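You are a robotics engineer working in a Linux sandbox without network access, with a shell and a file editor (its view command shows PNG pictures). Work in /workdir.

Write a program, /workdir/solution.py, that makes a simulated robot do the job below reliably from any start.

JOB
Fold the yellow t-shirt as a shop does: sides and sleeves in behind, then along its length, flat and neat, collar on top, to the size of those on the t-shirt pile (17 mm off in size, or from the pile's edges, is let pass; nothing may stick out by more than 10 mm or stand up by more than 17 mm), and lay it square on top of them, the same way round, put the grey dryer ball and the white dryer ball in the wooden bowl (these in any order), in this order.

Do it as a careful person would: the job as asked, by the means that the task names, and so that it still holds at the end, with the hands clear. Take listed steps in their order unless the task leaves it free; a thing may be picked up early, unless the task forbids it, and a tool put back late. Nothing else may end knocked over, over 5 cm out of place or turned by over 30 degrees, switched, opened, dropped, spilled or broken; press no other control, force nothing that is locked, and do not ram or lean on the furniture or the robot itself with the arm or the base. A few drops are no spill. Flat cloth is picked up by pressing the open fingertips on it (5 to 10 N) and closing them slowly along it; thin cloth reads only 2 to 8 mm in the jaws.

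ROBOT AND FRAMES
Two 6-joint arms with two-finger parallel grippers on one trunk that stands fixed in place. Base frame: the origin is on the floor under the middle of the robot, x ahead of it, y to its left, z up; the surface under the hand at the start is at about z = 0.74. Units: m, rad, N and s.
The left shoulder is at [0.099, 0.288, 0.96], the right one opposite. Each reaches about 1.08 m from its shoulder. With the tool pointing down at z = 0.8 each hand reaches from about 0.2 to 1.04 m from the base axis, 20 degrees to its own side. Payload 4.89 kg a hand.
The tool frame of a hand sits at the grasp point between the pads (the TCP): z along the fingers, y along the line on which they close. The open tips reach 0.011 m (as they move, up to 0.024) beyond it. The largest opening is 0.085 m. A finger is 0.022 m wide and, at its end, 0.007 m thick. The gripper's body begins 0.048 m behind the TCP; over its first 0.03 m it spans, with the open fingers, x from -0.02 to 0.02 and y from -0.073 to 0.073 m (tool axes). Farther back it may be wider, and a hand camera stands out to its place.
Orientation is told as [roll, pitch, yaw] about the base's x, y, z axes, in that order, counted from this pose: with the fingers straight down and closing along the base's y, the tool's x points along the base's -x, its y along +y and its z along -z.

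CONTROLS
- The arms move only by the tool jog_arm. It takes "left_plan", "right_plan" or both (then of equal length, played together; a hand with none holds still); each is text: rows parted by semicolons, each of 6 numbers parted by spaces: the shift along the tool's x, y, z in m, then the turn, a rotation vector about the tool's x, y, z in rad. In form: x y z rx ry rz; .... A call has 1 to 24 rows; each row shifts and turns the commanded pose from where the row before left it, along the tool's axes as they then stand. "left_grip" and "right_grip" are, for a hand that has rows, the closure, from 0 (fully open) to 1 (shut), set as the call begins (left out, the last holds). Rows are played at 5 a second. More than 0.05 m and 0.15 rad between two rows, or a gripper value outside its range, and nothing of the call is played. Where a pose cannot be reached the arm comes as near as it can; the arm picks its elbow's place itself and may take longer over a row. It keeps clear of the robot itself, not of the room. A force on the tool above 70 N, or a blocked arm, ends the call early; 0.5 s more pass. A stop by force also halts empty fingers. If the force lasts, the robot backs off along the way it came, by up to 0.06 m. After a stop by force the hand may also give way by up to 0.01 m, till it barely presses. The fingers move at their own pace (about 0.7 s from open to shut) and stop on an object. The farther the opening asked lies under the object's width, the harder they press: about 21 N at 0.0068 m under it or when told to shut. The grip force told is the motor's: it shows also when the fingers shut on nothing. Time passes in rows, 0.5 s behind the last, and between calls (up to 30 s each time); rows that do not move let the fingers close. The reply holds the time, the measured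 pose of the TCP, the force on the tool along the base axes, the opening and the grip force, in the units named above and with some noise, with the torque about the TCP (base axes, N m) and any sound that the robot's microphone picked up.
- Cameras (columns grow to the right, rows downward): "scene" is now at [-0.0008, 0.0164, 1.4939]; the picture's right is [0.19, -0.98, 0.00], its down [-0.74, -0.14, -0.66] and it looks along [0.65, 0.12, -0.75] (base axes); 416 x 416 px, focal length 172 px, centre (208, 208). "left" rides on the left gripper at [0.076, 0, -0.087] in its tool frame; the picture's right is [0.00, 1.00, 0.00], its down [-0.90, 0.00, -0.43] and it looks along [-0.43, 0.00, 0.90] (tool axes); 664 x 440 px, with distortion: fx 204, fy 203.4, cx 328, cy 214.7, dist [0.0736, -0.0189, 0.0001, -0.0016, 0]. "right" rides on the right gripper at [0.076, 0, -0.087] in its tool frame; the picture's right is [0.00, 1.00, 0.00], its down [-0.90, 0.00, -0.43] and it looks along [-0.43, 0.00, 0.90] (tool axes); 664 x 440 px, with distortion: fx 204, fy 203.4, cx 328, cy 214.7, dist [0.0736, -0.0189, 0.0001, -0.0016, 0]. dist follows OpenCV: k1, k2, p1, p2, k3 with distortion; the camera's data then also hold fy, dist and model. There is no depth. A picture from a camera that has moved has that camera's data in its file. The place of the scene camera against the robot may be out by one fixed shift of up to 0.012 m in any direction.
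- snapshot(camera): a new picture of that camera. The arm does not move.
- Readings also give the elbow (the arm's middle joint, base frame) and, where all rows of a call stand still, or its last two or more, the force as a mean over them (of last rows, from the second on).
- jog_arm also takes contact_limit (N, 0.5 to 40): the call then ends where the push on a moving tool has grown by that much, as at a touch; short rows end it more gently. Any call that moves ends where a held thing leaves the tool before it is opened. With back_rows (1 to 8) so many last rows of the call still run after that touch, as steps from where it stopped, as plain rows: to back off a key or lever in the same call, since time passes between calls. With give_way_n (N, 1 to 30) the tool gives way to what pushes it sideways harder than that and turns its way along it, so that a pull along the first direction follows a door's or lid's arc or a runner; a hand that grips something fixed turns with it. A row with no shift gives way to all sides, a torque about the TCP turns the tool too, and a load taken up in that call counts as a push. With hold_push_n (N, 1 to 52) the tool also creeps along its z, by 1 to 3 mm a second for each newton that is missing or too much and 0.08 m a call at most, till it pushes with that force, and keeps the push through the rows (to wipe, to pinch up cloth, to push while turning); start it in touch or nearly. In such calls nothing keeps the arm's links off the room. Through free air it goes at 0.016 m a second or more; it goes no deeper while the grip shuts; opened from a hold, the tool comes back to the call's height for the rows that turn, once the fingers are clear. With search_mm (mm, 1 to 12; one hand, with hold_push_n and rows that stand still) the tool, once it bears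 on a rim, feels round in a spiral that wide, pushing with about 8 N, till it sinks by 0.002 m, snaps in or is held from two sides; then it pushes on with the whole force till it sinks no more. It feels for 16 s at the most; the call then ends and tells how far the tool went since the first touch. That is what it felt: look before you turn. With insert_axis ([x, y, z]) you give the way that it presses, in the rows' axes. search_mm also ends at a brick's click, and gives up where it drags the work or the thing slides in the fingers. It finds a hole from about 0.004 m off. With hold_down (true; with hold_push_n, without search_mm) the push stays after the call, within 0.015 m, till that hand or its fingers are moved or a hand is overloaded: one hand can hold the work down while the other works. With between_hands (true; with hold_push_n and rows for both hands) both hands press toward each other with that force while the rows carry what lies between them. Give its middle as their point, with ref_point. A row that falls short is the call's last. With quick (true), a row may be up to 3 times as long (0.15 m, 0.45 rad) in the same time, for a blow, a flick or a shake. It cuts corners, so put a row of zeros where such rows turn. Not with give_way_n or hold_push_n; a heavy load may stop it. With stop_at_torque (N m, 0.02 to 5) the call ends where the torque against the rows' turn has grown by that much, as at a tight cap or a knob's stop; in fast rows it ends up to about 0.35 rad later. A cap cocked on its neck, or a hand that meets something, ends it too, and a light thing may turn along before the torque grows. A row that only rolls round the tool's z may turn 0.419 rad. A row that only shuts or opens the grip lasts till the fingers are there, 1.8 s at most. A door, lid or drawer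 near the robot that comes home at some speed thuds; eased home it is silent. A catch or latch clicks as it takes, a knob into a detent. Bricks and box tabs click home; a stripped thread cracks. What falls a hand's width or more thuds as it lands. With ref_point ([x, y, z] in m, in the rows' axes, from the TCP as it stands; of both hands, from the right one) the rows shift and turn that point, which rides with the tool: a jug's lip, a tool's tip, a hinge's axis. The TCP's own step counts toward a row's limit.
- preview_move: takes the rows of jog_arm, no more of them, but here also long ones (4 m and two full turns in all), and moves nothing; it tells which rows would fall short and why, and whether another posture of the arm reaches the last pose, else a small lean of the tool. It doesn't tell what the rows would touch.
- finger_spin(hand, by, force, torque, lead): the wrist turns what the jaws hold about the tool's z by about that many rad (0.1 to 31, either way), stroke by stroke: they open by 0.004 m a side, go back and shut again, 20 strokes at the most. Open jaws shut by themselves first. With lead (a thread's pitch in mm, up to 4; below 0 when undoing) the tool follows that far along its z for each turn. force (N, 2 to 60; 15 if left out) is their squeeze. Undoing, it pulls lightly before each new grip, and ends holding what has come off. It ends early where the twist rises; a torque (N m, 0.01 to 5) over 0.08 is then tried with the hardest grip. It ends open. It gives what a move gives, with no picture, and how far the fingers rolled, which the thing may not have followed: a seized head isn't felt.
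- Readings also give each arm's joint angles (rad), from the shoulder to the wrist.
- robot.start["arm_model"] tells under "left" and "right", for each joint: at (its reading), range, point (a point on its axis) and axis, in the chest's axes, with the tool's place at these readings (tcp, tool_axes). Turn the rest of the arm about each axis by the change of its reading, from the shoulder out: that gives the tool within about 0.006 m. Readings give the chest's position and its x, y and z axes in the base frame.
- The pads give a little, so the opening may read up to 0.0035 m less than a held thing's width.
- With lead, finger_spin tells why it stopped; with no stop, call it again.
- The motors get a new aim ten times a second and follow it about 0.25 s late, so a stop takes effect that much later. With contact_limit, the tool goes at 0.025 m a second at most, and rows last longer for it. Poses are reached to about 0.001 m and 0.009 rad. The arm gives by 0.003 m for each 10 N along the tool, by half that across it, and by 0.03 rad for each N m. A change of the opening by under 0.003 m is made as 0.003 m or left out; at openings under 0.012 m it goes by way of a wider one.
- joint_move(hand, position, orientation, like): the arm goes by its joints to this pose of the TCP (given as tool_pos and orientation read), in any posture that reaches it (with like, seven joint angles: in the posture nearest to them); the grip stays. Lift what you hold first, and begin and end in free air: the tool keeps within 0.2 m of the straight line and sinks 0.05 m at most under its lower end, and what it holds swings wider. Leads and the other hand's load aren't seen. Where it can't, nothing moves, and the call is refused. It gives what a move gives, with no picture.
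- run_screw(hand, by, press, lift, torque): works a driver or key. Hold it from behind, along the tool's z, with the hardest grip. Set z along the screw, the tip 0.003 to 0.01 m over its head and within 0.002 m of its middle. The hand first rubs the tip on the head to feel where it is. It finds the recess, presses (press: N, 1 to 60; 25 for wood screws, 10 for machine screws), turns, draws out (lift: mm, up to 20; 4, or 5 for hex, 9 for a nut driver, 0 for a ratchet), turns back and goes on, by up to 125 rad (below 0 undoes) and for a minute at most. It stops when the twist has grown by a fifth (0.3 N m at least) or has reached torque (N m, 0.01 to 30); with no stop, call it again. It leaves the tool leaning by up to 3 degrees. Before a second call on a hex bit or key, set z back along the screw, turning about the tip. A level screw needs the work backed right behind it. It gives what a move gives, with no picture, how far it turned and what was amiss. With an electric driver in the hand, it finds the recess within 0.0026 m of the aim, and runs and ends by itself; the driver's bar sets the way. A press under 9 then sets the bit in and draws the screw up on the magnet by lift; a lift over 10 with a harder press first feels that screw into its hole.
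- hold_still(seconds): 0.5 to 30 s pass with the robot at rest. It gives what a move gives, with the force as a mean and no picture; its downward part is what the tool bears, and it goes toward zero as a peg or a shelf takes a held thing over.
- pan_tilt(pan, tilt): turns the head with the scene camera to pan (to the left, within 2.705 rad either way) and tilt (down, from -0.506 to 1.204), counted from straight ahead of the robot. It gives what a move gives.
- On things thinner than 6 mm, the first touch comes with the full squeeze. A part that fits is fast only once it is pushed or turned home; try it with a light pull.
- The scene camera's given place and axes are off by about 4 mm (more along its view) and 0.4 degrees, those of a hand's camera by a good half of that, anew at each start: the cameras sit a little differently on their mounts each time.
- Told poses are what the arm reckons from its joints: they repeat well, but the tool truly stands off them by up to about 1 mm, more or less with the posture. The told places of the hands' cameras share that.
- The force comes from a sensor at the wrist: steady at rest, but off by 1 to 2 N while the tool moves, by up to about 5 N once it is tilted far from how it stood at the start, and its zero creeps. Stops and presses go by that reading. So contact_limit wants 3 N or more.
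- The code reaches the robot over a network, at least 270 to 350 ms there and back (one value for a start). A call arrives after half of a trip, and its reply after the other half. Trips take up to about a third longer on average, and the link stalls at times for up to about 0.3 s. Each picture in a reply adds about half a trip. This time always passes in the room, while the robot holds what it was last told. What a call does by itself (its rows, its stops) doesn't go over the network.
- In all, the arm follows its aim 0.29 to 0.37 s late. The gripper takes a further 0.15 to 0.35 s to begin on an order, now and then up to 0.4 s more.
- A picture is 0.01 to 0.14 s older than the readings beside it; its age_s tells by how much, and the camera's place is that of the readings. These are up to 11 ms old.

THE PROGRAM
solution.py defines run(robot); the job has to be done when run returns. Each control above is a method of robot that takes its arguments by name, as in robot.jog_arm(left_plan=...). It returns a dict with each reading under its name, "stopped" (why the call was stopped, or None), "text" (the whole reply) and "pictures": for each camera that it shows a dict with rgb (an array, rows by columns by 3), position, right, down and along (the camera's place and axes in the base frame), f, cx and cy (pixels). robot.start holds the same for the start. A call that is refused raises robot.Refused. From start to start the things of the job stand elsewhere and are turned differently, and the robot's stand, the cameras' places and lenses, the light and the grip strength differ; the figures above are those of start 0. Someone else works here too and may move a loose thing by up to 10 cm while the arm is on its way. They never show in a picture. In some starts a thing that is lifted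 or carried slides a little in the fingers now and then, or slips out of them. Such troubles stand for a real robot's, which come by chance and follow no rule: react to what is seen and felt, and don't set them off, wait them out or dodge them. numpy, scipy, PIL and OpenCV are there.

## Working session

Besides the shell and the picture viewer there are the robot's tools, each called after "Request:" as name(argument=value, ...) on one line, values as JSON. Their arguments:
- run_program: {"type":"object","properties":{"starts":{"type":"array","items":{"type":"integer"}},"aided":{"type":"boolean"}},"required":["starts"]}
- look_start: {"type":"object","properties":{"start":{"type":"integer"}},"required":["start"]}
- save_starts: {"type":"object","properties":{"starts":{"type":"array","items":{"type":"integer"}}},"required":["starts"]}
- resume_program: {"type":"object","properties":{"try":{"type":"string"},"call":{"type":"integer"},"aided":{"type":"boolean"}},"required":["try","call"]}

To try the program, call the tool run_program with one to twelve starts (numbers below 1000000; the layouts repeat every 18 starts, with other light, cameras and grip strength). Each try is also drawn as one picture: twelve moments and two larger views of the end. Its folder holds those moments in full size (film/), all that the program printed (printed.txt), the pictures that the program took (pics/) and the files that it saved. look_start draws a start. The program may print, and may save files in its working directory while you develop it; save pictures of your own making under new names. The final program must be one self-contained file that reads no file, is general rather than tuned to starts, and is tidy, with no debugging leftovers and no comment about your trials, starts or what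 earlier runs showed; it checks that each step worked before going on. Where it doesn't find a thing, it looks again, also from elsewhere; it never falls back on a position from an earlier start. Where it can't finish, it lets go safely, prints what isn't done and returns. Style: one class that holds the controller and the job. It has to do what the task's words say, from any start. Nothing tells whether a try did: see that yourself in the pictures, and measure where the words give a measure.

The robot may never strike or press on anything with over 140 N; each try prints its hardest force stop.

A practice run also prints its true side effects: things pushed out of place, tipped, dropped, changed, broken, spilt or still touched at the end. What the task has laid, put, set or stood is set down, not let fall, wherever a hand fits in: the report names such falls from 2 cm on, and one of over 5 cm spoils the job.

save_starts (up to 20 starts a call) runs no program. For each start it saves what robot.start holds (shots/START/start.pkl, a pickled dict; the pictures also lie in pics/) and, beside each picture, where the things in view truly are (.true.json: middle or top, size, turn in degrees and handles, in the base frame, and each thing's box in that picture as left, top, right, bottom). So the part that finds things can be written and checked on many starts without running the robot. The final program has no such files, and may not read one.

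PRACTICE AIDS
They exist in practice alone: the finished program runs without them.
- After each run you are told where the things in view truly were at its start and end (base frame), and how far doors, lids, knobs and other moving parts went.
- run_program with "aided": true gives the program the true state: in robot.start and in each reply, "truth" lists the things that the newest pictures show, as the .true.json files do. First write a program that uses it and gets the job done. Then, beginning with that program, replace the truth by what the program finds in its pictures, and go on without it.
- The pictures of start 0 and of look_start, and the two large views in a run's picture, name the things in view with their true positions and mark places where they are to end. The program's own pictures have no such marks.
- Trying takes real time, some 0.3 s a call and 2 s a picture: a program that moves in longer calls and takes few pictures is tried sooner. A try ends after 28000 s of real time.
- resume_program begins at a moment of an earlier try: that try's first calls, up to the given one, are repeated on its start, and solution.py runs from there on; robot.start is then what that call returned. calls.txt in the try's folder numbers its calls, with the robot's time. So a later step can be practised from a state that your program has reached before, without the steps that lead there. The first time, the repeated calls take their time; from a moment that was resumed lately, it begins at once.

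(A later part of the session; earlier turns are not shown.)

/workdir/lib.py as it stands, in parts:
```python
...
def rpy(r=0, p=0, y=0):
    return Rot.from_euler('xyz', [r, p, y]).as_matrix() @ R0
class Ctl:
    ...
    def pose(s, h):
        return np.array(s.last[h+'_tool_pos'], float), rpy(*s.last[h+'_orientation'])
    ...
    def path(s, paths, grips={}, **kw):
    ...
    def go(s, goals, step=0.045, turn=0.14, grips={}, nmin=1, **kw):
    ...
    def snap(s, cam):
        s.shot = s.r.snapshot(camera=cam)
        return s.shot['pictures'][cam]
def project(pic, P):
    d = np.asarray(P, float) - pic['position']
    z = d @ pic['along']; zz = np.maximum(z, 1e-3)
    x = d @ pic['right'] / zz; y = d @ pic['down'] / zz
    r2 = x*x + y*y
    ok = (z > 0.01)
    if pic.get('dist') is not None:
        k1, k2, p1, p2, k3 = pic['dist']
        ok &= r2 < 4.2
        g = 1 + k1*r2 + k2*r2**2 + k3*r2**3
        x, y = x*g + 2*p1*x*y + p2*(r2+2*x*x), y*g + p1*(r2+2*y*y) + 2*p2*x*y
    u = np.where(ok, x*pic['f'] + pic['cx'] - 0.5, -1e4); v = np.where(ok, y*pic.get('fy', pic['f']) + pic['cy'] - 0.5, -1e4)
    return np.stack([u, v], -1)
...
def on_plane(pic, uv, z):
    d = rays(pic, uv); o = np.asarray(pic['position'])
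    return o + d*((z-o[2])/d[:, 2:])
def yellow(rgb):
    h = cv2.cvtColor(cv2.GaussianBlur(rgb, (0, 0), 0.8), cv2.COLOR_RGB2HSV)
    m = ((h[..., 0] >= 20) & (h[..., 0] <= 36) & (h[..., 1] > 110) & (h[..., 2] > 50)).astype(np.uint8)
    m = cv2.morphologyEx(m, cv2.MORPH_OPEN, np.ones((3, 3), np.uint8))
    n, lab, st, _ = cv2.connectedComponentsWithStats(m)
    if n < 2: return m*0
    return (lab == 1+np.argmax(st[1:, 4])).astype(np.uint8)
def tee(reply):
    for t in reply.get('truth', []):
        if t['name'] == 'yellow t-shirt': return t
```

```bash
cd /workdir; ls -la --time-style=full-iso runs/*/solution.py runs/*/film.png | tail -12
```

```text
-rw-r--r-- 1 agent agent 716054 1970-01-01 00:00:00.000000000 +0000 runs/003_start0/film.png
-rw-r--r-- 1 agent agent   2885 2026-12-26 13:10:30.646626287 +0000 runs/003_start0/solution.py
-rw-r--r-- 1 agent agent 847394 1970-01-01 00:00:00.000000000 +0000 runs/004_start0/film.png
-rw-r--r-- 1 agent agent   2823 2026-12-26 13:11:32.326928997 +0000 runs/004_start0/solution.py
-rw-r--r-- 1 agent agent 801406 1970-01-01 00:00:00.000000000 +0000 runs/005_start0/film.png
-rw-r--r-- 1 agent agent   4977 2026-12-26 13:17:42.102110464 +0000 runs/005_start0/solution.py
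-rw-r--r-- 1 agent agent 783936 1970-01-01 00:00:00.000000000 +0000 runs/005_start10/film.png
-rw-r--r-- 1 agent agent   4977 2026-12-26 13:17:45.130962428 +0000 runs/005_start10/solution.py
-rw-r--r-- 1 agent agent 777545 1970-01-01 00:00:00.000000000 +0000 runs/005_start4/film.png
-rw-r--r-- 1 agent agent   4977 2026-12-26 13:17:42.906069252 +0000 runs/005_start4/solution.py
```

```bash
cd /workdir; cat > mont.py <<'EOF'
import sys
from PIL import Image, ImageDraw
def mont(files, out, cols=3, crop=None, scale=1.0, labels=None):
    ims=[]
    for i,f in enumerate(files):
        im=Image.open(f).convert('RGB') if isinstance(f,str) else Image.fromarray(f)
        if crop: im=im.crop(crop)
        if scale!=1: im=im.resize((int(im.width*scale),int(im.height*scale)),Image.LANCZOS)
        lab=labels[i] if labels else (f.replace('runs/','').replace('pics/','').replace('.png','') if isinstance(f,str) else '')
        d=ImageDraw.Draw(im); d.rectangle((0,0,6*len(lab)+2,11),fill=(0,0,0)); d.text((1,0),lab,fill=(255,255,255))
        ims.append(im)
    w=max(i.width for i in ims);h=max(i.height for i in ims)
    cols=min(cols,len(ims))
    W=Image.new('RGB',(w*cols,h*((len(ims)+cols-1)//cols)))
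    for i,im in enumerate(ims): W.paste(im,(w*(i%cols),h*(i//cols)))
    W.save(out)
if __name__=='__main__':
    a=sys.argv[1:]; kw={}
    while '=' in a[0]:
        k,v=a.pop(0).split('='); kw[k]=eval(v)
    mont(a,'v/a.png',**kw)
EOF
python3 mont.py 'crop=(200,0,460,440)' scale=2 runs/005_*/pics/0{09,10}_right.png 2>&1 | tail -1 || true; ls runs/005_start0/pics; python3 mont.py 'crop=(200,0,460,440)' scale=2 $(for d in runs/005_*; do ls $d/pics/*right.png | tail -1; done)
```

```text
FileNotFoundError: [Errno 2] No such file or directory: 'runs/005_*/pics/009_right.png'
000_left.json
000_left.png
000_right.json
000_right.png
000_scene.json
000_scene.png
002_left.json
002_left.png
010_right.json
010_right.png
```

View /workdir/v/a.png

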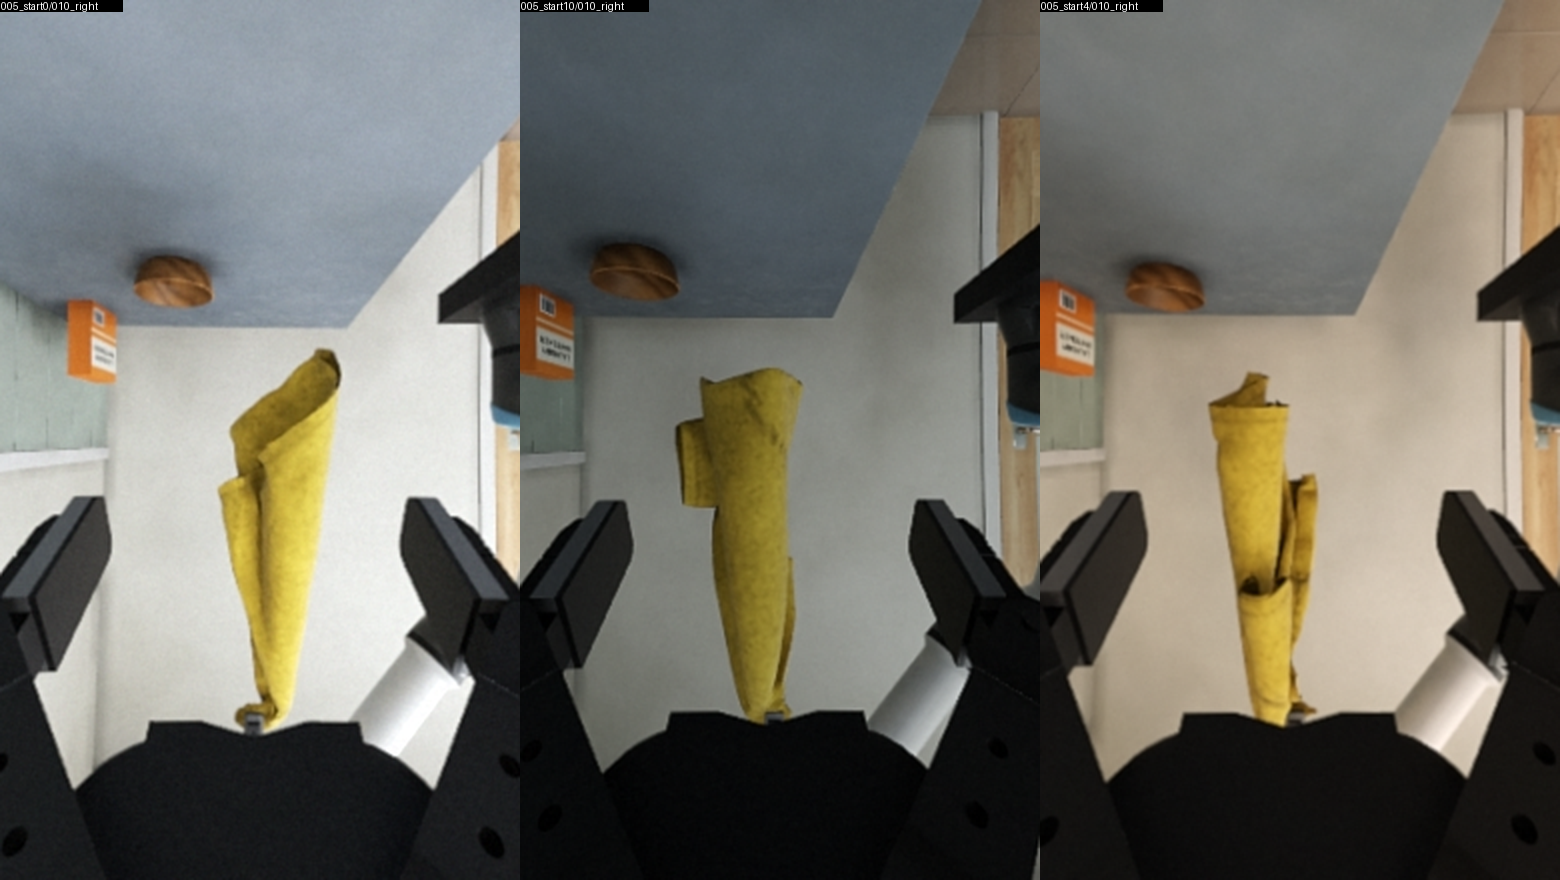

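```bash
cd /workdir; cat > ortho.py <<'EOF'
import json, pickle, numpy as np, cv2
from PIL import Image
from lib import *
def load(path):
    d=json.load(open(path.replace('.png','.json')))
    for k in ('position','right','down','along'): d[k]=np.array(d[k])
    d['rgb']=np.array(Image.open(path).convert('RGB'))
    return d
def ortho(pic,x0,x1,y0,y1,res,z=0.74,grid=0.1):
    xs=np.arange(x1,x0,-res); ys=np.arange(y1,y0,-res)
    X,Y=np.meshgrid(xs,ys,indexing='ij')
    uv=project(pic,np.stack([X,Y,np.full_like(X,z)],-1)).astype(np.float32)
    im=cv2.remap(pic['rgb'],uv[...,0],uv[...,1],cv2.INTER_CUBIC)
    if grid:
        for x in np.arange(np.ceil(x0/grid)*grid,x1,grid):
            r=int(round((x1-x)/res)); cv2.putText(im,'%.1f'%x,(0,r),0,0.35,(255,0,0))
            for y in np.arange(np.ceil(y0/grid)*grid,y1,grid):
                c=int(round((y1-y)/res)); cv2.circle(im,(c,r),1,(255,0,0),-1)
        for y in np.arange(np.ceil(y0/grid)*grid,y1,grid):
            cv2.putText(im,'%.1f'%y,(int((y1-y)/res)-10,im.shape[0]-3),0,0.3,(255,0,0))
    return im
EOF
python3 -c "
from ortho import *; from mont import mont
ims=[];L=[]
for i in [0,1,2,3,4,6,7,8,13,14,15,17]:
    d=pickle.load(open(f'shots/{i}/start.pkl','rb'))
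    ims.append(ortho(d['pictures']['scene'],0.0,1.35,-1.2,1.0,0.004));L.append(str(i))
mont(ims,'v/a.png',cols=3,labels=L)"
```

```text
(no output)
```

View /workdir/v/a.png

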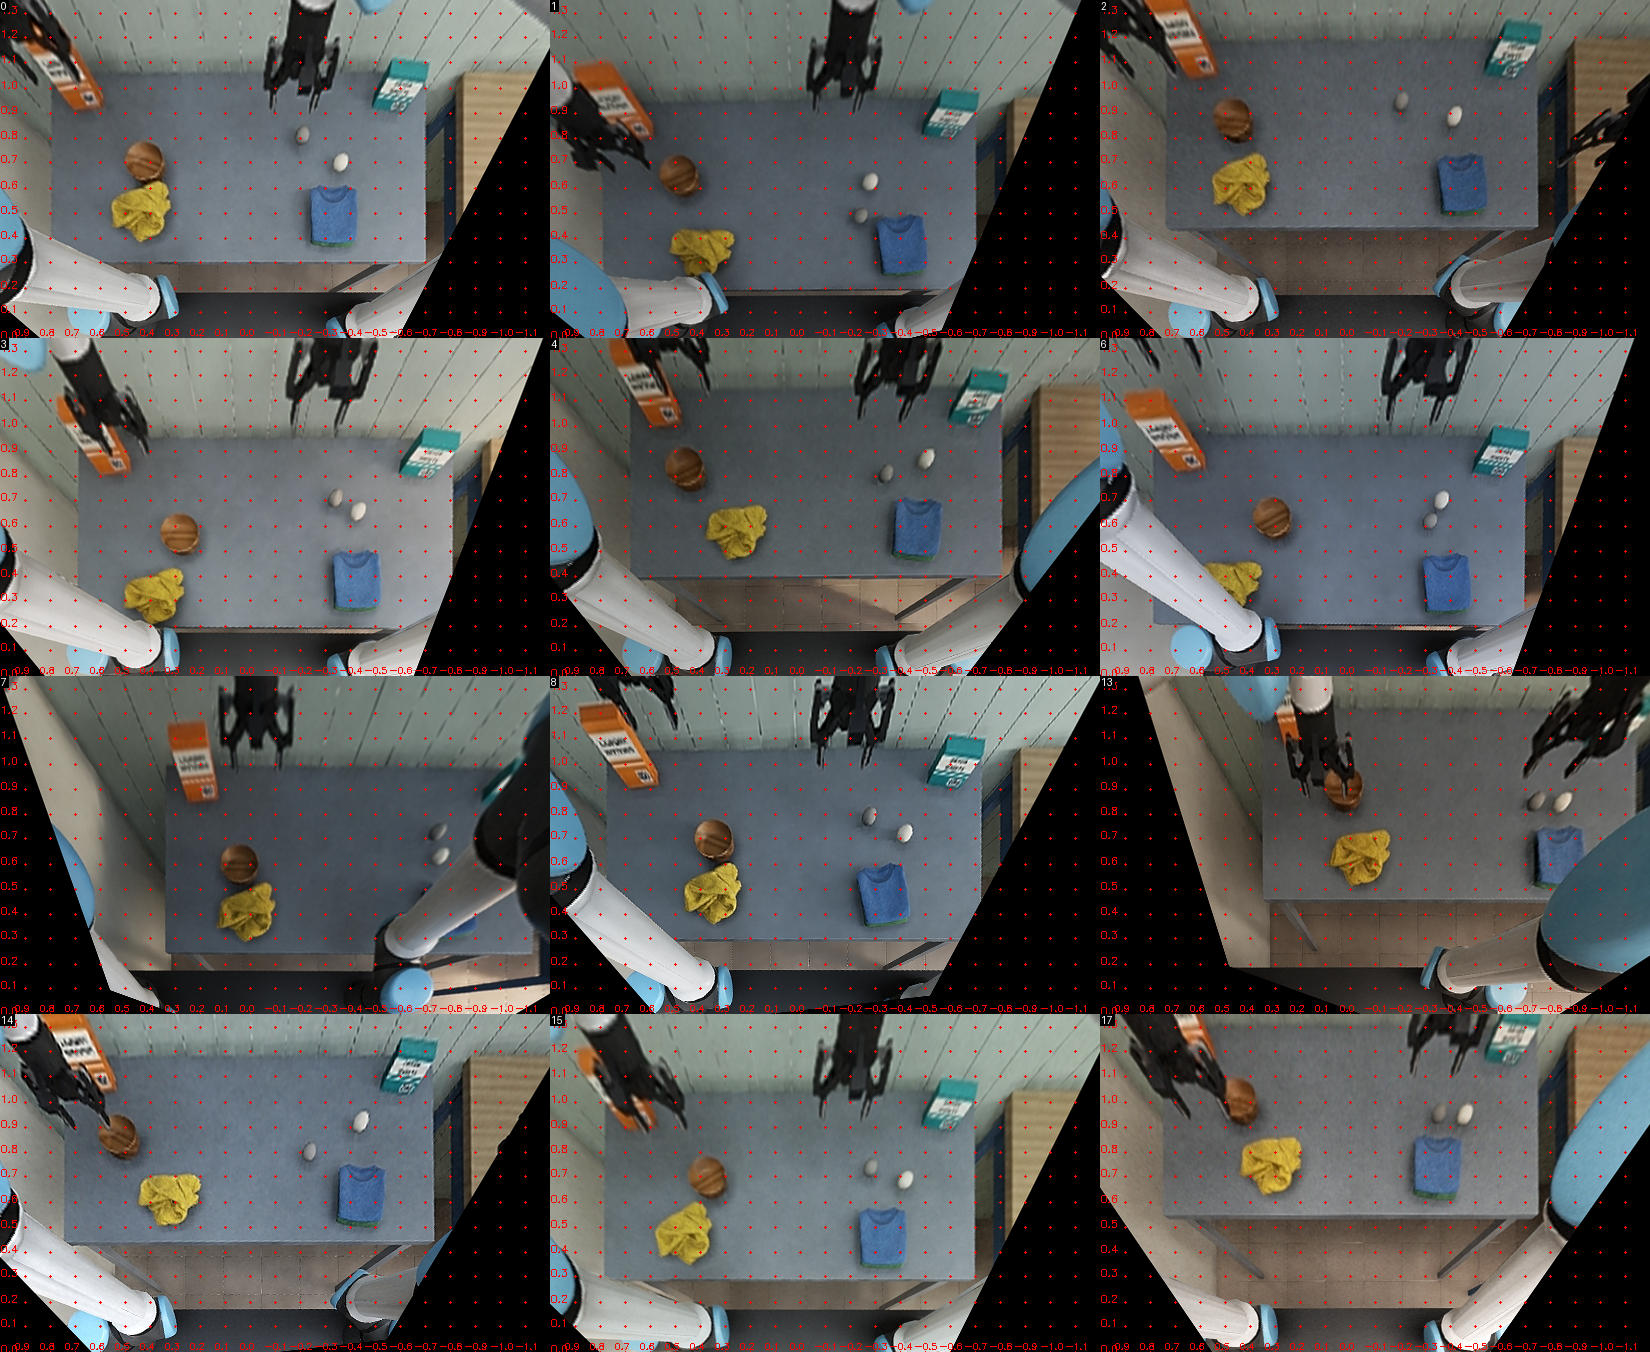

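```bash
cd /workdir; cat > layouts.py <<'EOF'
# shirt centre -> (start, table front x, table middle y, bowl xy)
LAY={(494,420):(0,.30,.03,(.662,.4)),(354,384):(1,.19,.03,(.628,.461)),(611,424):(2,.44,-.02,(.843,.452)),(321,374):(3,.19,-.07,(.542,.274)),
(574,255):(4,.40,-.08,(.796,.45)),(651,487):(5,.48,.08,(.86,.52)),(354,476):(6,.19,.03,(.592,.304)),(409,11):(7,.24,-.42,(.577,.045)),(475,352):(8,.30,.02,(.662,.345)),
(639,383):(9,.45,-.07,(.85,.3)),(592,344):(10,.40,-.07,(.784,.364)),(578,351):(11,.40,-.03,(.744,.371)),(477,449):(12,.29,.03,(.694,.431)),(610,-50):(13,.45,-.42,(.851,.019)),
(616,309):(14,.44,-.01,(.839,.501)),(473,453):(15,.29,.03,(.678,.358)),(545,489):(16,.35,.06,(.742,.362)),(735,302):(17,.54,0.0,(.95,.42))}
def layout(start):
    C=tee(start)['centre']
    return min(LAY.items(),key=lambda kv:np.hypot(kv[0][0]-C[0]*1000,kv[0][1]-C[1]*1000))[1]
EOF
cat > body.py <<'EOF'
def wrap(y): return (y+np.pi/2) % np.pi - np.pi/2
def run(robot):
    c = Ctl(robot); t0 = time.time()
    out = open('log.txt', 'w')
    def log(tag):
        L = c.last
        print('%s [%.0f] t %s %s' % (tag, time.time()-t0, L['time_s'], (L['stopped'] or '')[:60]), *[f"| {L[h+'_tool_pos']} F{L[h+'_wrist_force']} w{L[h+'_grip_width']}" for h in ('left','right')], file=out, flush=True)
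    def outline(h):
        pic = c.snap(h); m = yellow(pic['rgb']); T = tee(c.shot)
        print('   ', T and (T['own_corners'], T['neck'], T['lies_open']), file=out, flush=True)
        cont = max(cv2.findContours(m, cv2.RETR_EXTERNAL, cv2.CHAIN_APPROX_NONE)[0], key=len)[:, 0]
        return on_plane(pic, cont, 0.745)
    def pinch(h, g, yaw):
        c.go({h: ([g[0], g[1], 0.80], rpy(0, 0, yaw))}, grips={h: 0.55})
        c.go({h: ([g[0], g[1], 0.763], None)}); log('touch')
        c.go({h: (None, None)}, grips={h: 1}); log('shut')
    n, xf, yc, bowl = layout(robot.start)
    C = np.array(tee(robot.start)['centre'])
    c.go({'left': ([C[0]+0.03, C[1], 1.0], rpy())})
    P = outline('left'); mid = P.mean(0)
    d = np.array([0.8, -0.6, 0]) if n in (1, 2, 4, 6, 14, 12) else np.array([-0.1, 1, 0])
    tip = P[np.argmax(P @ d)]; u = (tip-mid)/np.linalg.norm(tip-mid)
    pinch('left', tip - 0.018*u, wrap(np.arctan2(u[1], u[0])))
    x = xf + 0.17
    c.go({'left': (c.pose('left')[0] + [0, 0, 0.44], None), 'right': ([x+0.05, yc-0.40, 1.05], rpy())})
    c.go({'left': ([x, yc-0.12, 1.2], rpy())}); log('hang')
    c.go({'left': ([x, yc+0.33, 0.79], rpy()), 'right': ([x+0.02, yc-0.08, 1.0], rpy())}); log('laid')
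    P = outline('right'); a = c.pose('left')[0]
    tip = P[np.argmax(np.linalg.norm(P[:, :2]-a[:2], axis=1))]
    near = P[np.linalg.norm(P-tip, axis=1) < 0.04].mean(0); u = (tip-near)/np.linalg.norm(tip-near)
    g = tip - 0.018*u
    pinch('right', g, wrap(np.arctan2(u[1], u[0])))
    D = np.linalg.norm(g[:2]-a[:2]); print('D', D, file=out)
    c.go({'left': ([xf+0.04, yc+D/2, 1.1], rpy()), 'right': ([xf+0.04, yc-D/2, 1.1], None)}); log('up')
    c.snap('scene')
    c.go({'left': ([xf+0.42, yc+D/2, 0.78], rpy()), 'right': ([xf+0.42, yc-D/2, 0.78], None)}); log('down')
    c.go({'left': (None, None), 'right': (None, None)}, grips={'left': 0.5, 'right': 0.5}); log('open')
    c.go({'left': ([xf+0.4, yc+0.45, 1.05], rpy()), 'right': ([xf+0.33, yc, 1.05], rpy())}, grips={'left': 0, 'right': 0}); log('look')
    outline('right'); log('end')
EOF
cat lib.py layouts.py body.py > solution.py
```

```text
(no output)
```

Request:
run_program(starts=[0,1,2,3,4,6,8,10,11,12,14,15], aided=true)

```text
start 0: the program ran to its end; ended at 44 s after 18 calls; force stops 0; side effects: none; picture: runs/006_start0/film.png
truly, at the start (base frame, m): yellow t-shirt middle [0.494, 0.42, 0.766], its own corners (two of the hem, then the upper outer ends) [[0.513, 0.415, 0.741], [0.472, 0.468, 0.741], [0.446, 0.502, 0.745], [0.568, 0.355, 0.741]], the middle of its top edge [0.48, 0.534, 0.741], 24% lying open; grey dryer ball middle [0.778, -0.198, 0.765], turned -91.0 degrees; bowl top [0.662, 0.4, 0.746], turned -110.0 degrees; white dryer ball middle [0.672, -0.347, 0.765], turned -103.0 degrees; folded blue t-shirt middle [0.473, -0.317, 0.771], turned -90.0 degrees; wooden bowl middle [0.662, 0.4, 0.763], turned -110.0 degrees; folded green t-shirt middle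 [0.472, -0.326, 0.75], turned -93.0 degrees
truly, at the end (base frame, m): yellow t-shirt middle [0.668, 0.067, 0.746], its own corners (two of the hem, then the upper outer ends) [[0.599, -0.164, 0.742], [0.605, -0.13, 0.754], [0.582, 0.22, 0.755], [0.501, 0.167, 0.75]], the middle of its top edge [0.744, 0.258, 0.742], 55% lying open; grey dryer ball middle [0.778, -0.198, 0.765], turned -91.0 degrees; bowl top [0.662, 0.4, 0.746], turned -110.0 degrees; white dryer ball middle [0.672, -0.347, 0.765], turned -103.0 degrees; wooden bowl middle [0.662, 0.4, 0.763], turned -110.0 degrees; laundry whitener box middle [0.94, 0.65, 0.825], turned -84.0 degrees

start 1: the program ran to its end; ended at 46 s after 18 calls; force stops 0; side effects: none; picture: runs/006_start1/film.png
truly, at the start (base frame, m): yellow t-shirt middle [0.354, 0.384, 0.766], its own corners (two of the hem, then the upper outer ends) [[0.369, 0.373, 0.741], [0.354, 0.438, 0.741], [0.345, 0.479, 0.745], [0.394, 0.294, 0.741]], the middle of its top edge [0.389, 0.494, 0.741], 23% lying open; grey dryer ball middle [0.479, -0.232, 0.765], turned -78.0 degrees; bowl top [0.628, 0.461, 0.746], turned -64.0 degrees; white dryer ball middle [0.608, -0.27, 0.765], turned -88.0 degrees; wooden bowl middle [0.628, 0.461, 0.763], turned -64.0 degrees
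truly, at the end (base frame, m): yellow t-shirt middle [0.497, 0.051, 0.748], its own corners (two of the hem, then the upper outer ends) [[0.41, 0.016, 0.742], [0.615, -0.198, 0.747], [0.303, -0.066, 0.751], [0.597, 0.255, 0.753]], the middle of its top edge [0.389, 0.18, 0.742], 63% lying open; grey dryer ball middle [0.479, -0.232, 0.765], turned -78.0 degrees; bowl top [0.628, 0.461, 0.746], turned -64.0 degrees; white dryer ball middle [0.608, -0.27, 0.765], turned -88.0 degrees; wooden bowl middle [0.628, 0.461, 0.763], turned -64.0 degrees; laundry whitener box middle [0.84, 0.65, 0.825], turned -84.0 degrees

start 2: the program ran to its end; ended at 44 s after 18 calls; force stops 0; side effects: none; picture: runs/006_start2/film.png
truly, at the start (base frame, m): yellow t-shirt middle [0.611, 0.424, 0.766], its own corners (two of the hem, then the upper outer ends) [[0.629, 0.421, 0.741], [0.584, 0.47, 0.741], [0.555, 0.501, 0.745], [0.691, 0.366, 0.741]], the middle of its top edge [0.586, 0.536, 0.741], 24% lying open; grey dryer ball middle [0.925, -0.195, 0.765], turned -117.0 degrees; bowl top [0.843, 0.452, 0.746], turned -94.0 degrees; white dryer ball middle [0.864, -0.4, 0.765], turned -64.0 degrees; folded blue t-shirt middle [0.606, -0.427, 0.771], turned -84.0 degrees; folded green t-shirt middle [0.608, -0.432, 0.75], turned -87.0 degrees; wooden bowl middle [0.843, 0.452, 0.763], turned -94.0 degrees
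truly, at the end (base frame, m): yellow t-shirt middle [0.752, 0.001, 0.748], its own corners (two of the hem, then the upper outer ends) [[0.679, -0.029, 0.745], [0.885, -0.233, 0.742], [0.557, -0.125, 0.75], [0.84, 0.191, 0.741]], the middle of its top edge [0.633, 0.124, 0.743], 64% lying open; grey dryer ball middle [0.925, -0.195, 0.765], turned -117.0 degrees; bowl top [0.843, 0.452, 0.746], turned -94.0 degrees; white dryer ball middle [0.864, -0.4, 0.765], turned -64.0 degrees; wooden bowl middle [0.843, 0.452, 0.763], turned -94.0 degrees; laundry whitener box middle [1.09, 0.6, 0.825], turned -84.0 degrees

start 3: the program ran to its end; ended at 37 s after 18 calls; force stops 0; side effects: none; picture: runs/006_start3/film.png
truly, at the start (base frame, m): yellow t-shirt middle [0.321, 0.374, 0.766], its own corners (two of the hem, then the upper outer ends) [[0.339, 0.368, 0.741], [0.303, 0.424, 0.741], [0.28, 0.46, 0.745], [0.389, 0.303, 0.741]], the middle of its top edge [0.317, 0.489, 0.741], 24% lying open; grey dryer ball middle [0.693, -0.32, 0.765], turned -119.0 degrees; bowl top [0.542, 0.274, 0.746], turned -89.0 degrees; white dryer ball middle [0.641, -0.406, 0.765], turned -117.0 degrees; wooden bowl middle [0.542, 0.274, 0.763], turned -89.0 degrees; laundry whitener box middle [0.84, 0.55, 0.825], turned -84.0 degrees; folded blue t-shirt middle [0.379, -0.399, 0.771], turned -88.0 degrees
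truly, at the end (base frame, m): yellow t-shirt middle [0.321, 0.374, 0.766], its own corners (two of the hem, then the upper outer ends) [[0.339, 0.368, 0.741], [0.303, 0.424, 0.741], [0.28, 0.46, 0.745], [0.389, 0.303, 0.741]], the middle of its top edge [0.317, 0.489, 0.741], 24% lying open; grey dryer ball middle [0.693, -0.32, 0.765], turned -119.0 degrees; bowl top [0.542, 0.274, 0.746], turned -89.0 degrees; white dryer ball middle [0.641, -0.406, 0.765], turned -117.0 degrees; wooden bowl middle [0.542, 0.274, 0.763], turned -89.0 degrees; laundry whitener box middle [0.84, 0.55, 0.825], turned -84.0 degrees

start 4: the program ran to its end; ended at 39 s after 18 calls; force stops 0; side effects: none; picture: runs/006_start4/film.png
truly, at the start (base frame, m): yellow t-shirt middle [0.574, 0.255, 0.766], its own corners (two of the hem, then the upper outer ends) [[0.591, 0.246, 0.741], [0.565, 0.308, 0.741], [0.548, 0.346, 0.745], [0.63, 0.173, 0.741]], the middle of its top edge [0.589, 0.369, 0.741], 24% lying open; grey dryer ball middle [0.782, -0.323, 0.765], turned -82.0 degrees; bowl top [0.796, 0.45, 0.746], turned -63.0 degrees; white dryer ball middle [0.837, -0.48, 0.765], turned -106.0 degrees; folded blue t-shirt middle [0.574, -0.441, 0.771], turned -94.0 degrees; wooden bowl middle [0.796, 0.45, 0.763], turned -63.0 degrees; folded green t-shirt middle [0.572, -0.454, 0.75], turned -97.0 degrees
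truly, at the end (base frame, m): yellow t-shirt middle [0.705, -0.057, 0.748], its own corners (two of the hem, then the upper outer ends) [[0.635, -0.101, 0.742], [0.82, -0.304, 0.752], [0.505, -0.174, 0.75], [0.813, 0.154, 0.743]], the middle of its top edge [0.593, 0.072, 0.742], 64% lying open; grey dryer ball middle [0.775, -0.329, 0.765], turned -80.0 degrees; bowl top [0.796, 0.45, 0.746], turned -63.0 degrees; white dryer ball middle [0.837, -0.48, 0.765], turned -106.0 degrees; wooden bowl middle [0.796, 0.45, 0.763], turned -63.0 degrees; laundry whitener box middle [1.04, 0.55, 0.825], turned -84.0 degrees

start 6: the program ran to its end; ended at 48 s after 18 calls; force stops 0; side effects: none; picture: runs/006_start6/film.png
truly, at the start (base frame, m): yellow t-shirt middle [0.354, 0.476, 0.766], its own corners (two of the hem, then the upper outer ends) [[0.37, 0.465, 0.741], [0.351, 0.529, 0.741], [0.338, 0.569, 0.745], [0.401, 0.389, 0.741]], the middle of its top edge [0.381, 0.587, 0.741], 24% lying open; grey dryer ball middle [0.597, -0.302, 0.765], turned -68.0 degrees; bowl top [0.592, 0.304, 0.746], turned -59.0 degrees; white dryer ball middle [0.677, -0.347, 0.765], turned -107.0 degrees; wooden bowl middle [0.592, 0.304, 0.763], turned -59.0 degrees; laundry whitener box middle [0.84, 0.65, 0.825], turned -84.0 degrees; folded blue t-shirt middle [0.358, -0.367, 0.771], turned -86.0 degrees
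truly, at the end (base frame, m): yellow t-shirt middle [0.506, 0.046, 0.748], its own corners (two of the hem, then the upper outer ends) [[0.431, 0.002, 0.742], [0.629, -0.19, 0.743], [0.312, -0.082, 0.748], [0.597, 0.255, 0.748]], the middle of its top edge [0.386, 0.169, 0.745], 63% lying open; grey dryer ball middle [0.597, -0.302, 0.765], turned -68.0 degrees; bowl top [0.6, 0.364, 0.746], turned -48.0 degrees; white dryer ball middle [0.677, -0.347, 0.765], turned -107.0 degrees; wooden bowl middle [0.6, 0.364, 0.763], turned -48.0 degrees; laundry whitener box middle [0.84, 0.65, 0.825], turned -84.0 degrees

start 8: the program ran to its end; ended at 38 s after 18 calls; force stops 0; side effects: none; picture: runs/006_start8/film.png
truly, at the start (base frame, m): yellow t-shirt middle [0.475, 0.352, 0.766], its own corners (two of the hem, then the upper outer ends) [[0.494, 0.349, 0.741], [0.45, 0.399, 0.741], [0.422, 0.431, 0.745], [0.554, 0.293, 0.741]], the middle of its top edge [0.453, 0.465, 0.741], 24% lying open; grey dryer ball middle [0.763, -0.246, 0.765], turned -108.0 degrees; bowl top [0.662, 0.345, 0.746], turned -111.0 degrees; white dryer ball middle [0.696, -0.382, 0.765], turned -100.0 degrees; wooden bowl middle [0.662, 0.345, 0.763], turned -111.0 degrees; folded blue t-shirt middle [0.464, -0.299, 0.771], turned -80.0 degrees; folded green t-shirt middle [0.467, -0.301, 0.75], turned -83.0 degrees
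truly, at the end (base frame, m): yellow t-shirt middle [0.679, 0.044, 0.751], its own corners (two of the hem, then the upper outer ends) [[0.718, -0.184, 0.752], [0.633, -0.151, 0.745], [0.585, 0.188, 0.755], [0.524, 0.107, 0.746]], the middle of its top edge [0.713, 0.224, 0.744], 44% lying open; grey dryer ball middle [0.763, -0.246, 0.765], turned -108.0 degrees; bowl top [0.662, 0.345, 0.746], turned -111.0 degrees; white dryer ball middle [0.696, -0.382, 0.765], turned -100.0 degrees; wooden bowl middle [0.662, 0.345, 0.763], turned -111.0 degrees; laundry whitener box middle [0.94, 0.65, 0.825], turned -84.0 degrees

start 10: the program ran to its end; ended at 45 s after 18 calls; force stops 0; side effects: none; picture: runs/006_start10/film.png
truly, at the start (base frame, m): yellow t-shirt middle [0.592, 0.344, 0.766], its own corners (two of the hem, then the upper outer ends) [[0.61, 0.337, 0.741], [0.576, 0.395, 0.741], [0.554, 0.431, 0.745], [0.659, 0.271, 0.741]], the middle of its top edge [0.592, 0.459, 0.741], 24% lying open; grey dryer ball middle [0.855, -0.326, 0.765], turned -70.0 degrees; bowl top [0.784, 0.364, 0.746], turned -64.0 degrees; white dryer ball middle [0.767, -0.392, 0.765], turned -119.0 degrees; wooden bowl middle [0.784, 0.364, 0.763], turned -64.0 degrees; folded blue t-shirt middle [0.563, -0.463, 0.771], turned -92.0 degrees
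truly, at the end (base frame, m): yellow t-shirt middle [0.764, -0.027, 0.749], its own corners (two of the hem, then the upper outer ends) [[0.761, -0.235, 0.747], [0.646, -0.185, 0.745], [0.695, 0.144, 0.749], [0.609, 0.042, 0.749]], the middle of its top edge [0.832, 0.154, 0.754], 51% lying open; grey dryer ball middle [0.855, -0.326, 0.765], turned -70.0 degrees; bowl top [0.784, 0.364, 0.746], turned -64.0 degrees; white dryer ball middle [0.767, -0.392, 0.765], turned -119.0 degrees; wooden bowl middle [0.784, 0.364, 0.763], turned -64.0 degrees; laundry whitener box middle [1.04, 0.55, 0.825], turned -84.0 degrees

start 11: the program ran to its end; ended at 45 s after 18 calls; force stops 0; side effects: none; picture: runs/006_start11/film.png
truly, at the start (base frame, m): yellow t-shirt middle [0.578, 0.351, 0.766], its own corners (two of the hem, then the upper outer ends) [[0.597, 0.348, 0.741], [0.553, 0.398, 0.741], [0.524, 0.43, 0.745], [0.657, 0.292, 0.741]], the middle of its top edge [0.556, 0.464, 0.741], 24% lying open; grey dryer ball middle [0.875, -0.294, 0.765], turned -76.0 degrees; bowl top [0.744, 0.371, 0.746], turned -99.0 degrees; white dryer ball middle [0.771, -0.487, 0.765], turned -63.0 degrees; wooden bowl middle [0.744, 0.371, 0.763], turned -99.0 degrees; folded blue t-shirt middle [0.576, -0.378, 0.771], turned -90.0 degrees; folded green t-shirt middle [0.574, -0.387, 0.75], turned -93.0 degrees
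truly, at the end (base frame, m): yellow t-shirt middle [0.791, -0.012, 0.753], its own corners (two of the hem, then the upper outer ends) [[0.785, -0.233, 0.758], [0.779, -0.212, 0.769], [0.771, -0.021, 0.751], [0.616, 0.06, 0.755]], the middle of its top edge [0.821, 0.163, 0.76], 43% lying open; grey dryer ball middle [0.875, -0.294, 0.765], turned -76.0 degrees; bowl top [0.744, 0.371, 0.746], turned -99.0 degrees; white dryer ball middle [0.771, -0.487, 0.765], turned -63.0 degrees; wooden bowl middle [0.744, 0.371, 0.763], turned -99.0 degrees; laundry whitener box middle [1.04, 0.55, 0.825], turned -84.0 degrees

start 12: the program ran to its end; ended at 42 s after 18 calls; force stops 0; side effects: none; picture: runs/006_start12/film.png
truly, at the start (base frame, m): yellow t-shirt middle [0.477, 0.449, 0.766], its own corners (two of the hem, then the upper outer ends) [[0.496, 0.446, 0.741], [0.452, 0.497, 0.741], [0.424, 0.528, 0.745], [0.555, 0.389, 0.741]], the middle of its top edge [0.456, 0.562, 0.741], 24% lying open; grey dryer ball middle [0.694, -0.265, 0.765], turned -92.0 degrees; bowl top [0.694, 0.431, 0.746], turned -115.0 degrees; white dryer ball middle [0.758, -0.379, 0.765], turned -70.0 degrees; wooden bowl middle [0.694, 0.431, 0.763], turned -115.0 degrees; folded blue t-shirt middle [0.456, -0.371, 0.771], turned -90.0 degrees; folded green t-shirt middle [0.455, -0.38, 0.75], turned -93.0 degrees; laundry whitener box middle [0.94, 0.65, 0.825], turned -84.0 degrees
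truly, at the end (base frame, m): yellow t-shirt middle [0.61, 0.048, 0.748], its own corners (two of the hem, then the upper outer ends) [[0.552, -0.001, 0.742], [0.651, -0.15, 0.76], [0.414, -0.079, 0.748], [0.689, 0.244, 0.747]], the middle of its top edge [0.49, 0.168, 0.742], 62% lying open; grey dryer ball middle [0.694, -0.265, 0.765], turned -92.0 degrees; bowl top [0.694, 0.431, 0.746], turned -115.0 degrees; white dryer ball middle [0.758, -0.379, 0.765], turned -70.0 degrees; wooden bowl middle [0.694, 0.431, 0.763], turned -115.0 degrees; laundry whitener box middle [0.94, 0.65, 0.825], turned -84.0 degrees

start 14: the program ran to its end; ended at 46 s after 18 calls; force stops 0; side effects: none; picture: runs/006_start14/film.png
truly, at the start (base frame, m): yellow t-shirt middle [0.616, 0.309, 0.766], its own corners (two of the hem, then the upper outer ends) [[0.632, 0.299, 0.741], [0.61, 0.362, 0.741], [0.595, 0.401, 0.745], [0.667, 0.224, 0.741]], the middle of its top edge [0.638, 0.422, 0.741], 23% lying open; grey dryer ball middle [0.788, -0.236, 0.765], turned -67.0 degrees; bowl top [0.839, 0.501, 0.746], turned -117.0 degrees; white dryer ball middle [0.906, -0.439, 0.765], turned -108.0 degrees; wooden bowl middle [0.839, 0.501, 0.763], turned -117.0 degrees; folded blue t-shirt middle [0.623, -0.435, 0.771], turned -94.0 degrees; folded green t-shirt middle [0.621, -0.447, 0.75], turned -96.0 degrees
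truly, at the end (base frame, m): yellow t-shirt middle [0.746, 0.017, 0.749], its own corners (two of the hem, then the upper outer ends) [[0.675, -0.023, 0.742], [0.849, -0.228, 0.743], [0.549, -0.099, 0.749], [0.853, 0.216, 0.75]], the middle of its top edge [0.64, 0.146, 0.746], 62% lying open; grey dryer ball middle [0.788, -0.236, 0.765], turned -67.0 degrees; bowl top [0.839, 0.501, 0.746], turned -117.0 degrees; white dryer ball middle [0.906, -0.439, 0.765], turned -108.0 degrees; wooden bowl middle [0.839, 0.501, 0.763], turned -117.0 degrees; laundry whitener box middle [1.09, 0.6, 0.825], turned -84.0 degrees

start 15: the program ran to its end; ended at 40 s after 18 calls; force stops 0; side effects: none; picture: runs/006_start15/film.png
truly, at the start (base frame, m): yellow t-shirt middle [0.473, 0.453, 0.766], its own corners (two of the hem, then the upper outer ends) [[0.492, 0.453, 0.741], [0.441, 0.496, 0.741], [0.409, 0.523, 0.745], [0.56, 0.405, 0.741]], the middle of its top edge [0.435, 0.562, 0.741], 24% lying open; grey dryer ball middle [0.725, -0.271, 0.765], turned -83.0 degrees; bowl top [0.678, 0.358, 0.746], turned -57.0 degrees; white dryer ball middle [0.676, -0.406, 0.765], turned -60.0 degrees; wooden bowl middle [0.678, 0.358, 0.763], turned -57.0 degrees; folded blue t-shirt middle [0.457, -0.317, 0.771], turned -89.0 degrees; folded green t-shirt middle [0.456, -0.325, 0.75], turned -92.0 degrees
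truly, at the end (base frame, m): yellow t-shirt middle [0.663, 0.061, 0.749], its own corners (two of the hem, then the upper outer ends) [[0.587, -0.155, 0.747], [0.627, -0.146, 0.751], [0.586, 0.181, 0.747], [0.51, 0.174, 0.754]], the middle of its top edge [0.731, 0.249, 0.759], 51% lying open; grey dryer ball middle [0.725, -0.271, 0.765], turned -83.0 degrees; bowl top [0.678, 0.358, 0.746], turned -57.0 degrees; white dryer ball middle [0.676, -0.406, 0.765], turned -60.0 degrees; wooden bowl middle [0.678, 0.358, 0.763], turned -57.0 degrees; laundry whitener box middle [0.94, 0.65, 0.825], turned -84.0 degrees
```

```bash
cd /workdir; ls -la --time-style=full-iso runs/006*/solution.py runs/006*/log.txt | awk '{print $7,$9}'; cat runs/006_start0/log.txt
```

```text
13:35:52.491377973 runs/006_start0/log.txt
13:24:20.666290421 runs/006_start0/solution.py
13:36:04.779378560 runs/006_start1/log.txt
13:24:21.155051389 runs/006_start1/solution.py
13:35:25.463376681 runs/006_start10/log.txt
13:24:22.154741848 runs/006_start10/solution.py
13:36:19.715379274 runs/006_start11/log.txt
13:25:03.550942734 runs/006_start11/solution.py
13:36:08.743378750 runs/006_start12/log.txt
13:25:08.528934611 runs/006_start12/solution.py
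13:35:49.087377810 runs/006_start14/log.txt
13:24:23.163345019 runs/006_start14/solution.py
13:35:25.155376666 runs/006_start15/log.txt
13:24:20.986035067 runs/006_start15/solution.py
13:36:28.163379678 runs/006_start2/log.txt
13:25:07.135139244 runs/006_start2/solution.py
13:26:17.475350484 runs/006_start3/log.txt
13:25:10.952870413 runs/006_start3/solution.py
13:35:53.627378027 runs/006_start4/log.txt
13:24:21.332703094 runs/006_start4/solution.py
13:36:36.971380099 runs/006_start6/log.txt
13:25:13.210435487 runs/006_start6/solution.py
13:35:15.211376191 runs/006_start8/log.txt
13:25:05.802725699 runs/006_start8/solution.py
    ([[0.513, 0.415, 0.741], [0.472, 0.468, 0.741], [0.446, 0.502, 0.745], [0.568, 0.355, 0.741]], [0.48, 0.534, 0.741], 0.24)
touch [17] t 6.2  | [0.4511, 0.5322, 0.7646] F[0.8, -1.8, 8.7] w0.0392 | [0.552, -0.0944, 1.042] F[0.0, 0.1, 0.2] w0.0851
shut [45] t 8.0  | [0.4509, 0.5329, 0.7663] F[1.7, -0.2, 9.0] w0.0045 | [0.5519, -0.0945, 1.0419] F[-0.5, 0.0, -0.5] w0.0851
hang [174] t 15.6  | [0.4715, -0.0893, 1.2015] F[0.3, -1.0, -0.2] w0.0045 | [0.5202, -0.3699, 1.0496] F[0.2, 0.2, 0.0] w0.0851
laid [258] t 20.4  | [0.4691, 0.3599, 0.791] F[0.4, -0.8, 0.3] w0.0045 | [0.4901, -0.0506, 0.9993] F[-0.1, -0.2, -0.2] w0.0851
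    ([[0.555, 0.012, 0.741], [0.476, 0.019, 0.742], [0.443, 0.191, 0.778], [0.431, 0.155, 0.763]], [0.454, 0.343, 0.753], 0.31)
touch [363] t 25.7  | [0.469, 0.36, 0.7911] F[-0.2, -0.3, 0.0] w0.0045 | [0.5881, 0.0285, 0.7663] F[-0.8, -1.7, 10.0] w0.0392
shut [501] t 31.7  | [0.469, 0.36, 0.7911] F[0.1, 0.0, 0.5] w0.0045 | [0.5875, 0.0292, 0.7676] F[-1.7, -0.1, 11.4] w0.0059
D 0.35163071472261914
up [558] t 34.7  | [0.34, 0.2063, 1.0993] F[0.4, -0.9, -0.3] w0.0045 | [0.3394, -0.1461, 1.0941] F[-0.1, 0.6, -0.7] w0.0045
down [637] t 38.6  | [0.7209, 0.2062, 0.7806] F[-0.6, -1.1, 0.2] w0.0045 | [0.7191, -0.1469, 0.779] F[-0.1, 1.1, 0.0] w0.0045
open [668] t 40.4  | [0.7207, 0.2062, 0.7804] F[-0.5, -0.1, 0.2] w0.0423 | [0.7186, -0.1471, 0.7787] F[0.0, 0.0, 0.0] w0.0423
look [689] t 43.7  | [0.7004, 0.4807, 1.0492] F[0.0, -0.7, 0.4] w0.0851 | [0.6307, 0.0305, 1.0502] F[0.1, -0.2, -0.1] w0.0851
    ([[0.599, -0.164, 0.742], [0.605, -0.13, 0.754], [0.582, 0.22, 0.755], [0.501, 0.167, 0.75]], [0.744, 0.258, 0.742], 0.55)
end [691] t 43.7  | [0.7004, 0.4807, 1.0492] F[0.0, -0.7, 0.4] w0.0851 | [0.6307, 0.0305, 1.0502] F[0.1, -0.2, -0.1] w0.0851
```

```bash
cd /workdir; cat > lastpics.py <<'EOF'
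import sys,glob,re
from ortho import *; from mont import mont
def dirs(run): return sorted(glob.glob(f'runs/{run}_*'),key=lambda d:int(re.findall(r'\d+',d)[-1]))
def hand_pics(d): return sorted(p for p in glob.glob(d+'/pics/*.png') if 'scene' not in p and '/000_' not in p)
def crop(path,half=0.3,res=0.0015):
    pic=load(path); m=yellow(pic['rgb'])
    if m.sum()<10: return np.zeros((int(2*half/res),)*2+(3,),np.uint8)
    v,u=np.nonzero(m); P=on_plane(pic,np.c_[u,v][::7],0.745); c=(P.max(0)+P.min(0))/2
    return ortho(pic,c[0]-half,c[0]+half,c[1]-half,c[1]+half,res,0.745)
if __name__=='__main__':
    k=int(sys.argv[2]); D=dirs(sys.argv[1])
    mont([crop(hand_pics(d)[k]) for d in D],'v/a.png',cols=4,labels=[d[5:] for d in D])
EOF
python3 lastpics.py 006 -1; cat runs/006_start3/log.txt | head -4;  cat runs/006_start1/log.txt
```

```text
    ([[0.339, 0.368, 0.741], [0.303, 0.424, 0.741], [0.28, 0.46, 0.745], [0.389, 0.303, 0.741]], [0.317, 0.489, 0.741], 0.24)
touch [9] t 6.0  | [0.2932, 0.4738, 0.8348] F[0.0, -0.4, 0.5] w0.038 | [0.5455, -0.1281, 1.086] F[-0.5, 0.3, 0.6] w0.0852
shut [12] t 7.8  | [0.2932, 0.4738, 0.8348] F[0.1, -0.5, 0.3] w0.0 | [0.5455, -0.1281, 1.086] F[-0.1, 0.3, 0.6] w0.0852
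hang [24] t 14.6  | [0.356, -0.1903, 1.2006] F[0.9, 0.0, -0.6] w0.0 | [0.4104, -0.4701, 1.05] F[0.0, 0.4, 0.1] w0.0852
    ([[0.369, 0.373, 0.741], [0.354, 0.438, 0.741], [0.345, 0.479, 0.745], [0.394, 0.294, 0.741]], [0.389, 0.494, 0.741], 0.23)
touch [17] t 5.8  | [0.4136, 0.288, 0.7662] F[-1.2, -0.2, 9.3] w0.0385 | [0.5541, -0.0799, 1.0483] F[0.0, -0.5, 0.2] w0.0851
shut [129] t 11.9  | [0.4135, 0.2875, 0.7679] F[-1.7, -1.0, 14.9] w0.004 | [0.5539, -0.08, 1.0483] F[-0.2, -0.4, 0.5] w0.0851
hang [234] t 17.9  | [0.3603, -0.09, 1.1994] F[0.2, 0.1, -0.8] w0.0035 | [0.4104, -0.3702, 1.05] F[0.6, 0.1, 0.3] w0.0851
laid [313] t 21.8  | [0.3594, 0.3592, 0.7897] F[-0.1, -0.5, 0.1] w0.0035 | [0.3791, -0.0491, 1.0] F[0.1, -0.7, 0.4] w0.0851
    ([[0.351, 0.096, 0.754], [0.337, -0.074, 0.75], [0.314, -0.005, 0.741], [0.355, 0.373, 0.744]], [0.327, 0.205, 0.742], 0.34)
touch [416] t 27.1  | [0.3595, 0.3589, 0.7897] F[-0.1, -0.8, 0.1] w0.0035 | [0.3364, -0.0507, 0.7646] F[-0.4, 0.3, 7.1] w0.0387
shut [548] t 33.2  | [0.3595, 0.359, 0.7897] F[0.0, -0.8, 0.4] w0.0035 | [0.3361, -0.0505, 0.7661] F[0.2, 0.9, 9.4] w0.0029
D 0.41066418102606783
up [605] t 36.0  | [0.2296, 0.2368, 1.0996] F[0.1, 0.3, 0.0] w0.004 | [0.2312, -0.1754, 1.0969] F[0.3, 0.0, -0.2] w0.0029
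down [673] t 40.0  | [0.6093, 0.2321, 0.7798] F[-0.3, 0.2, 0.1] w0.004 | [0.6086, -0.1748, 0.7795] F[-0.1, -0.3, 0.4] w0.0029
open [692] t 41.9  | [0.6092, 0.2321, 0.7798] F[-0.1, 0.0, 0.2] w0.0429 | [0.6088, -0.1756, 0.7794] F[0.0, -0.2, 0.4] w0.0429
look [701] t 45.2  | [0.5898, 0.4806, 1.0496] F[0.1, 0.2, -0.6] w0.0851 | [0.5195, 0.0309, 1.0503] F[0.1, -0.1, -0.3] w0.0847
    ([[0.41, 0.016, 0.742], [0.615, -0.198, 0.747], [0.303, -0.066, 0.751], [0.597, 0.255, 0.753]], [0.389, 0.18, 0.742], 0.63)
end [703] t 45.2  | [0.5898, 0.4806, 1.0496] F[0.1, 0.2, -0.6] w0.0851 | [0.5195, 0.0309, 1.0503] F[0.1, -0.1, -0.3] w0.0847
```

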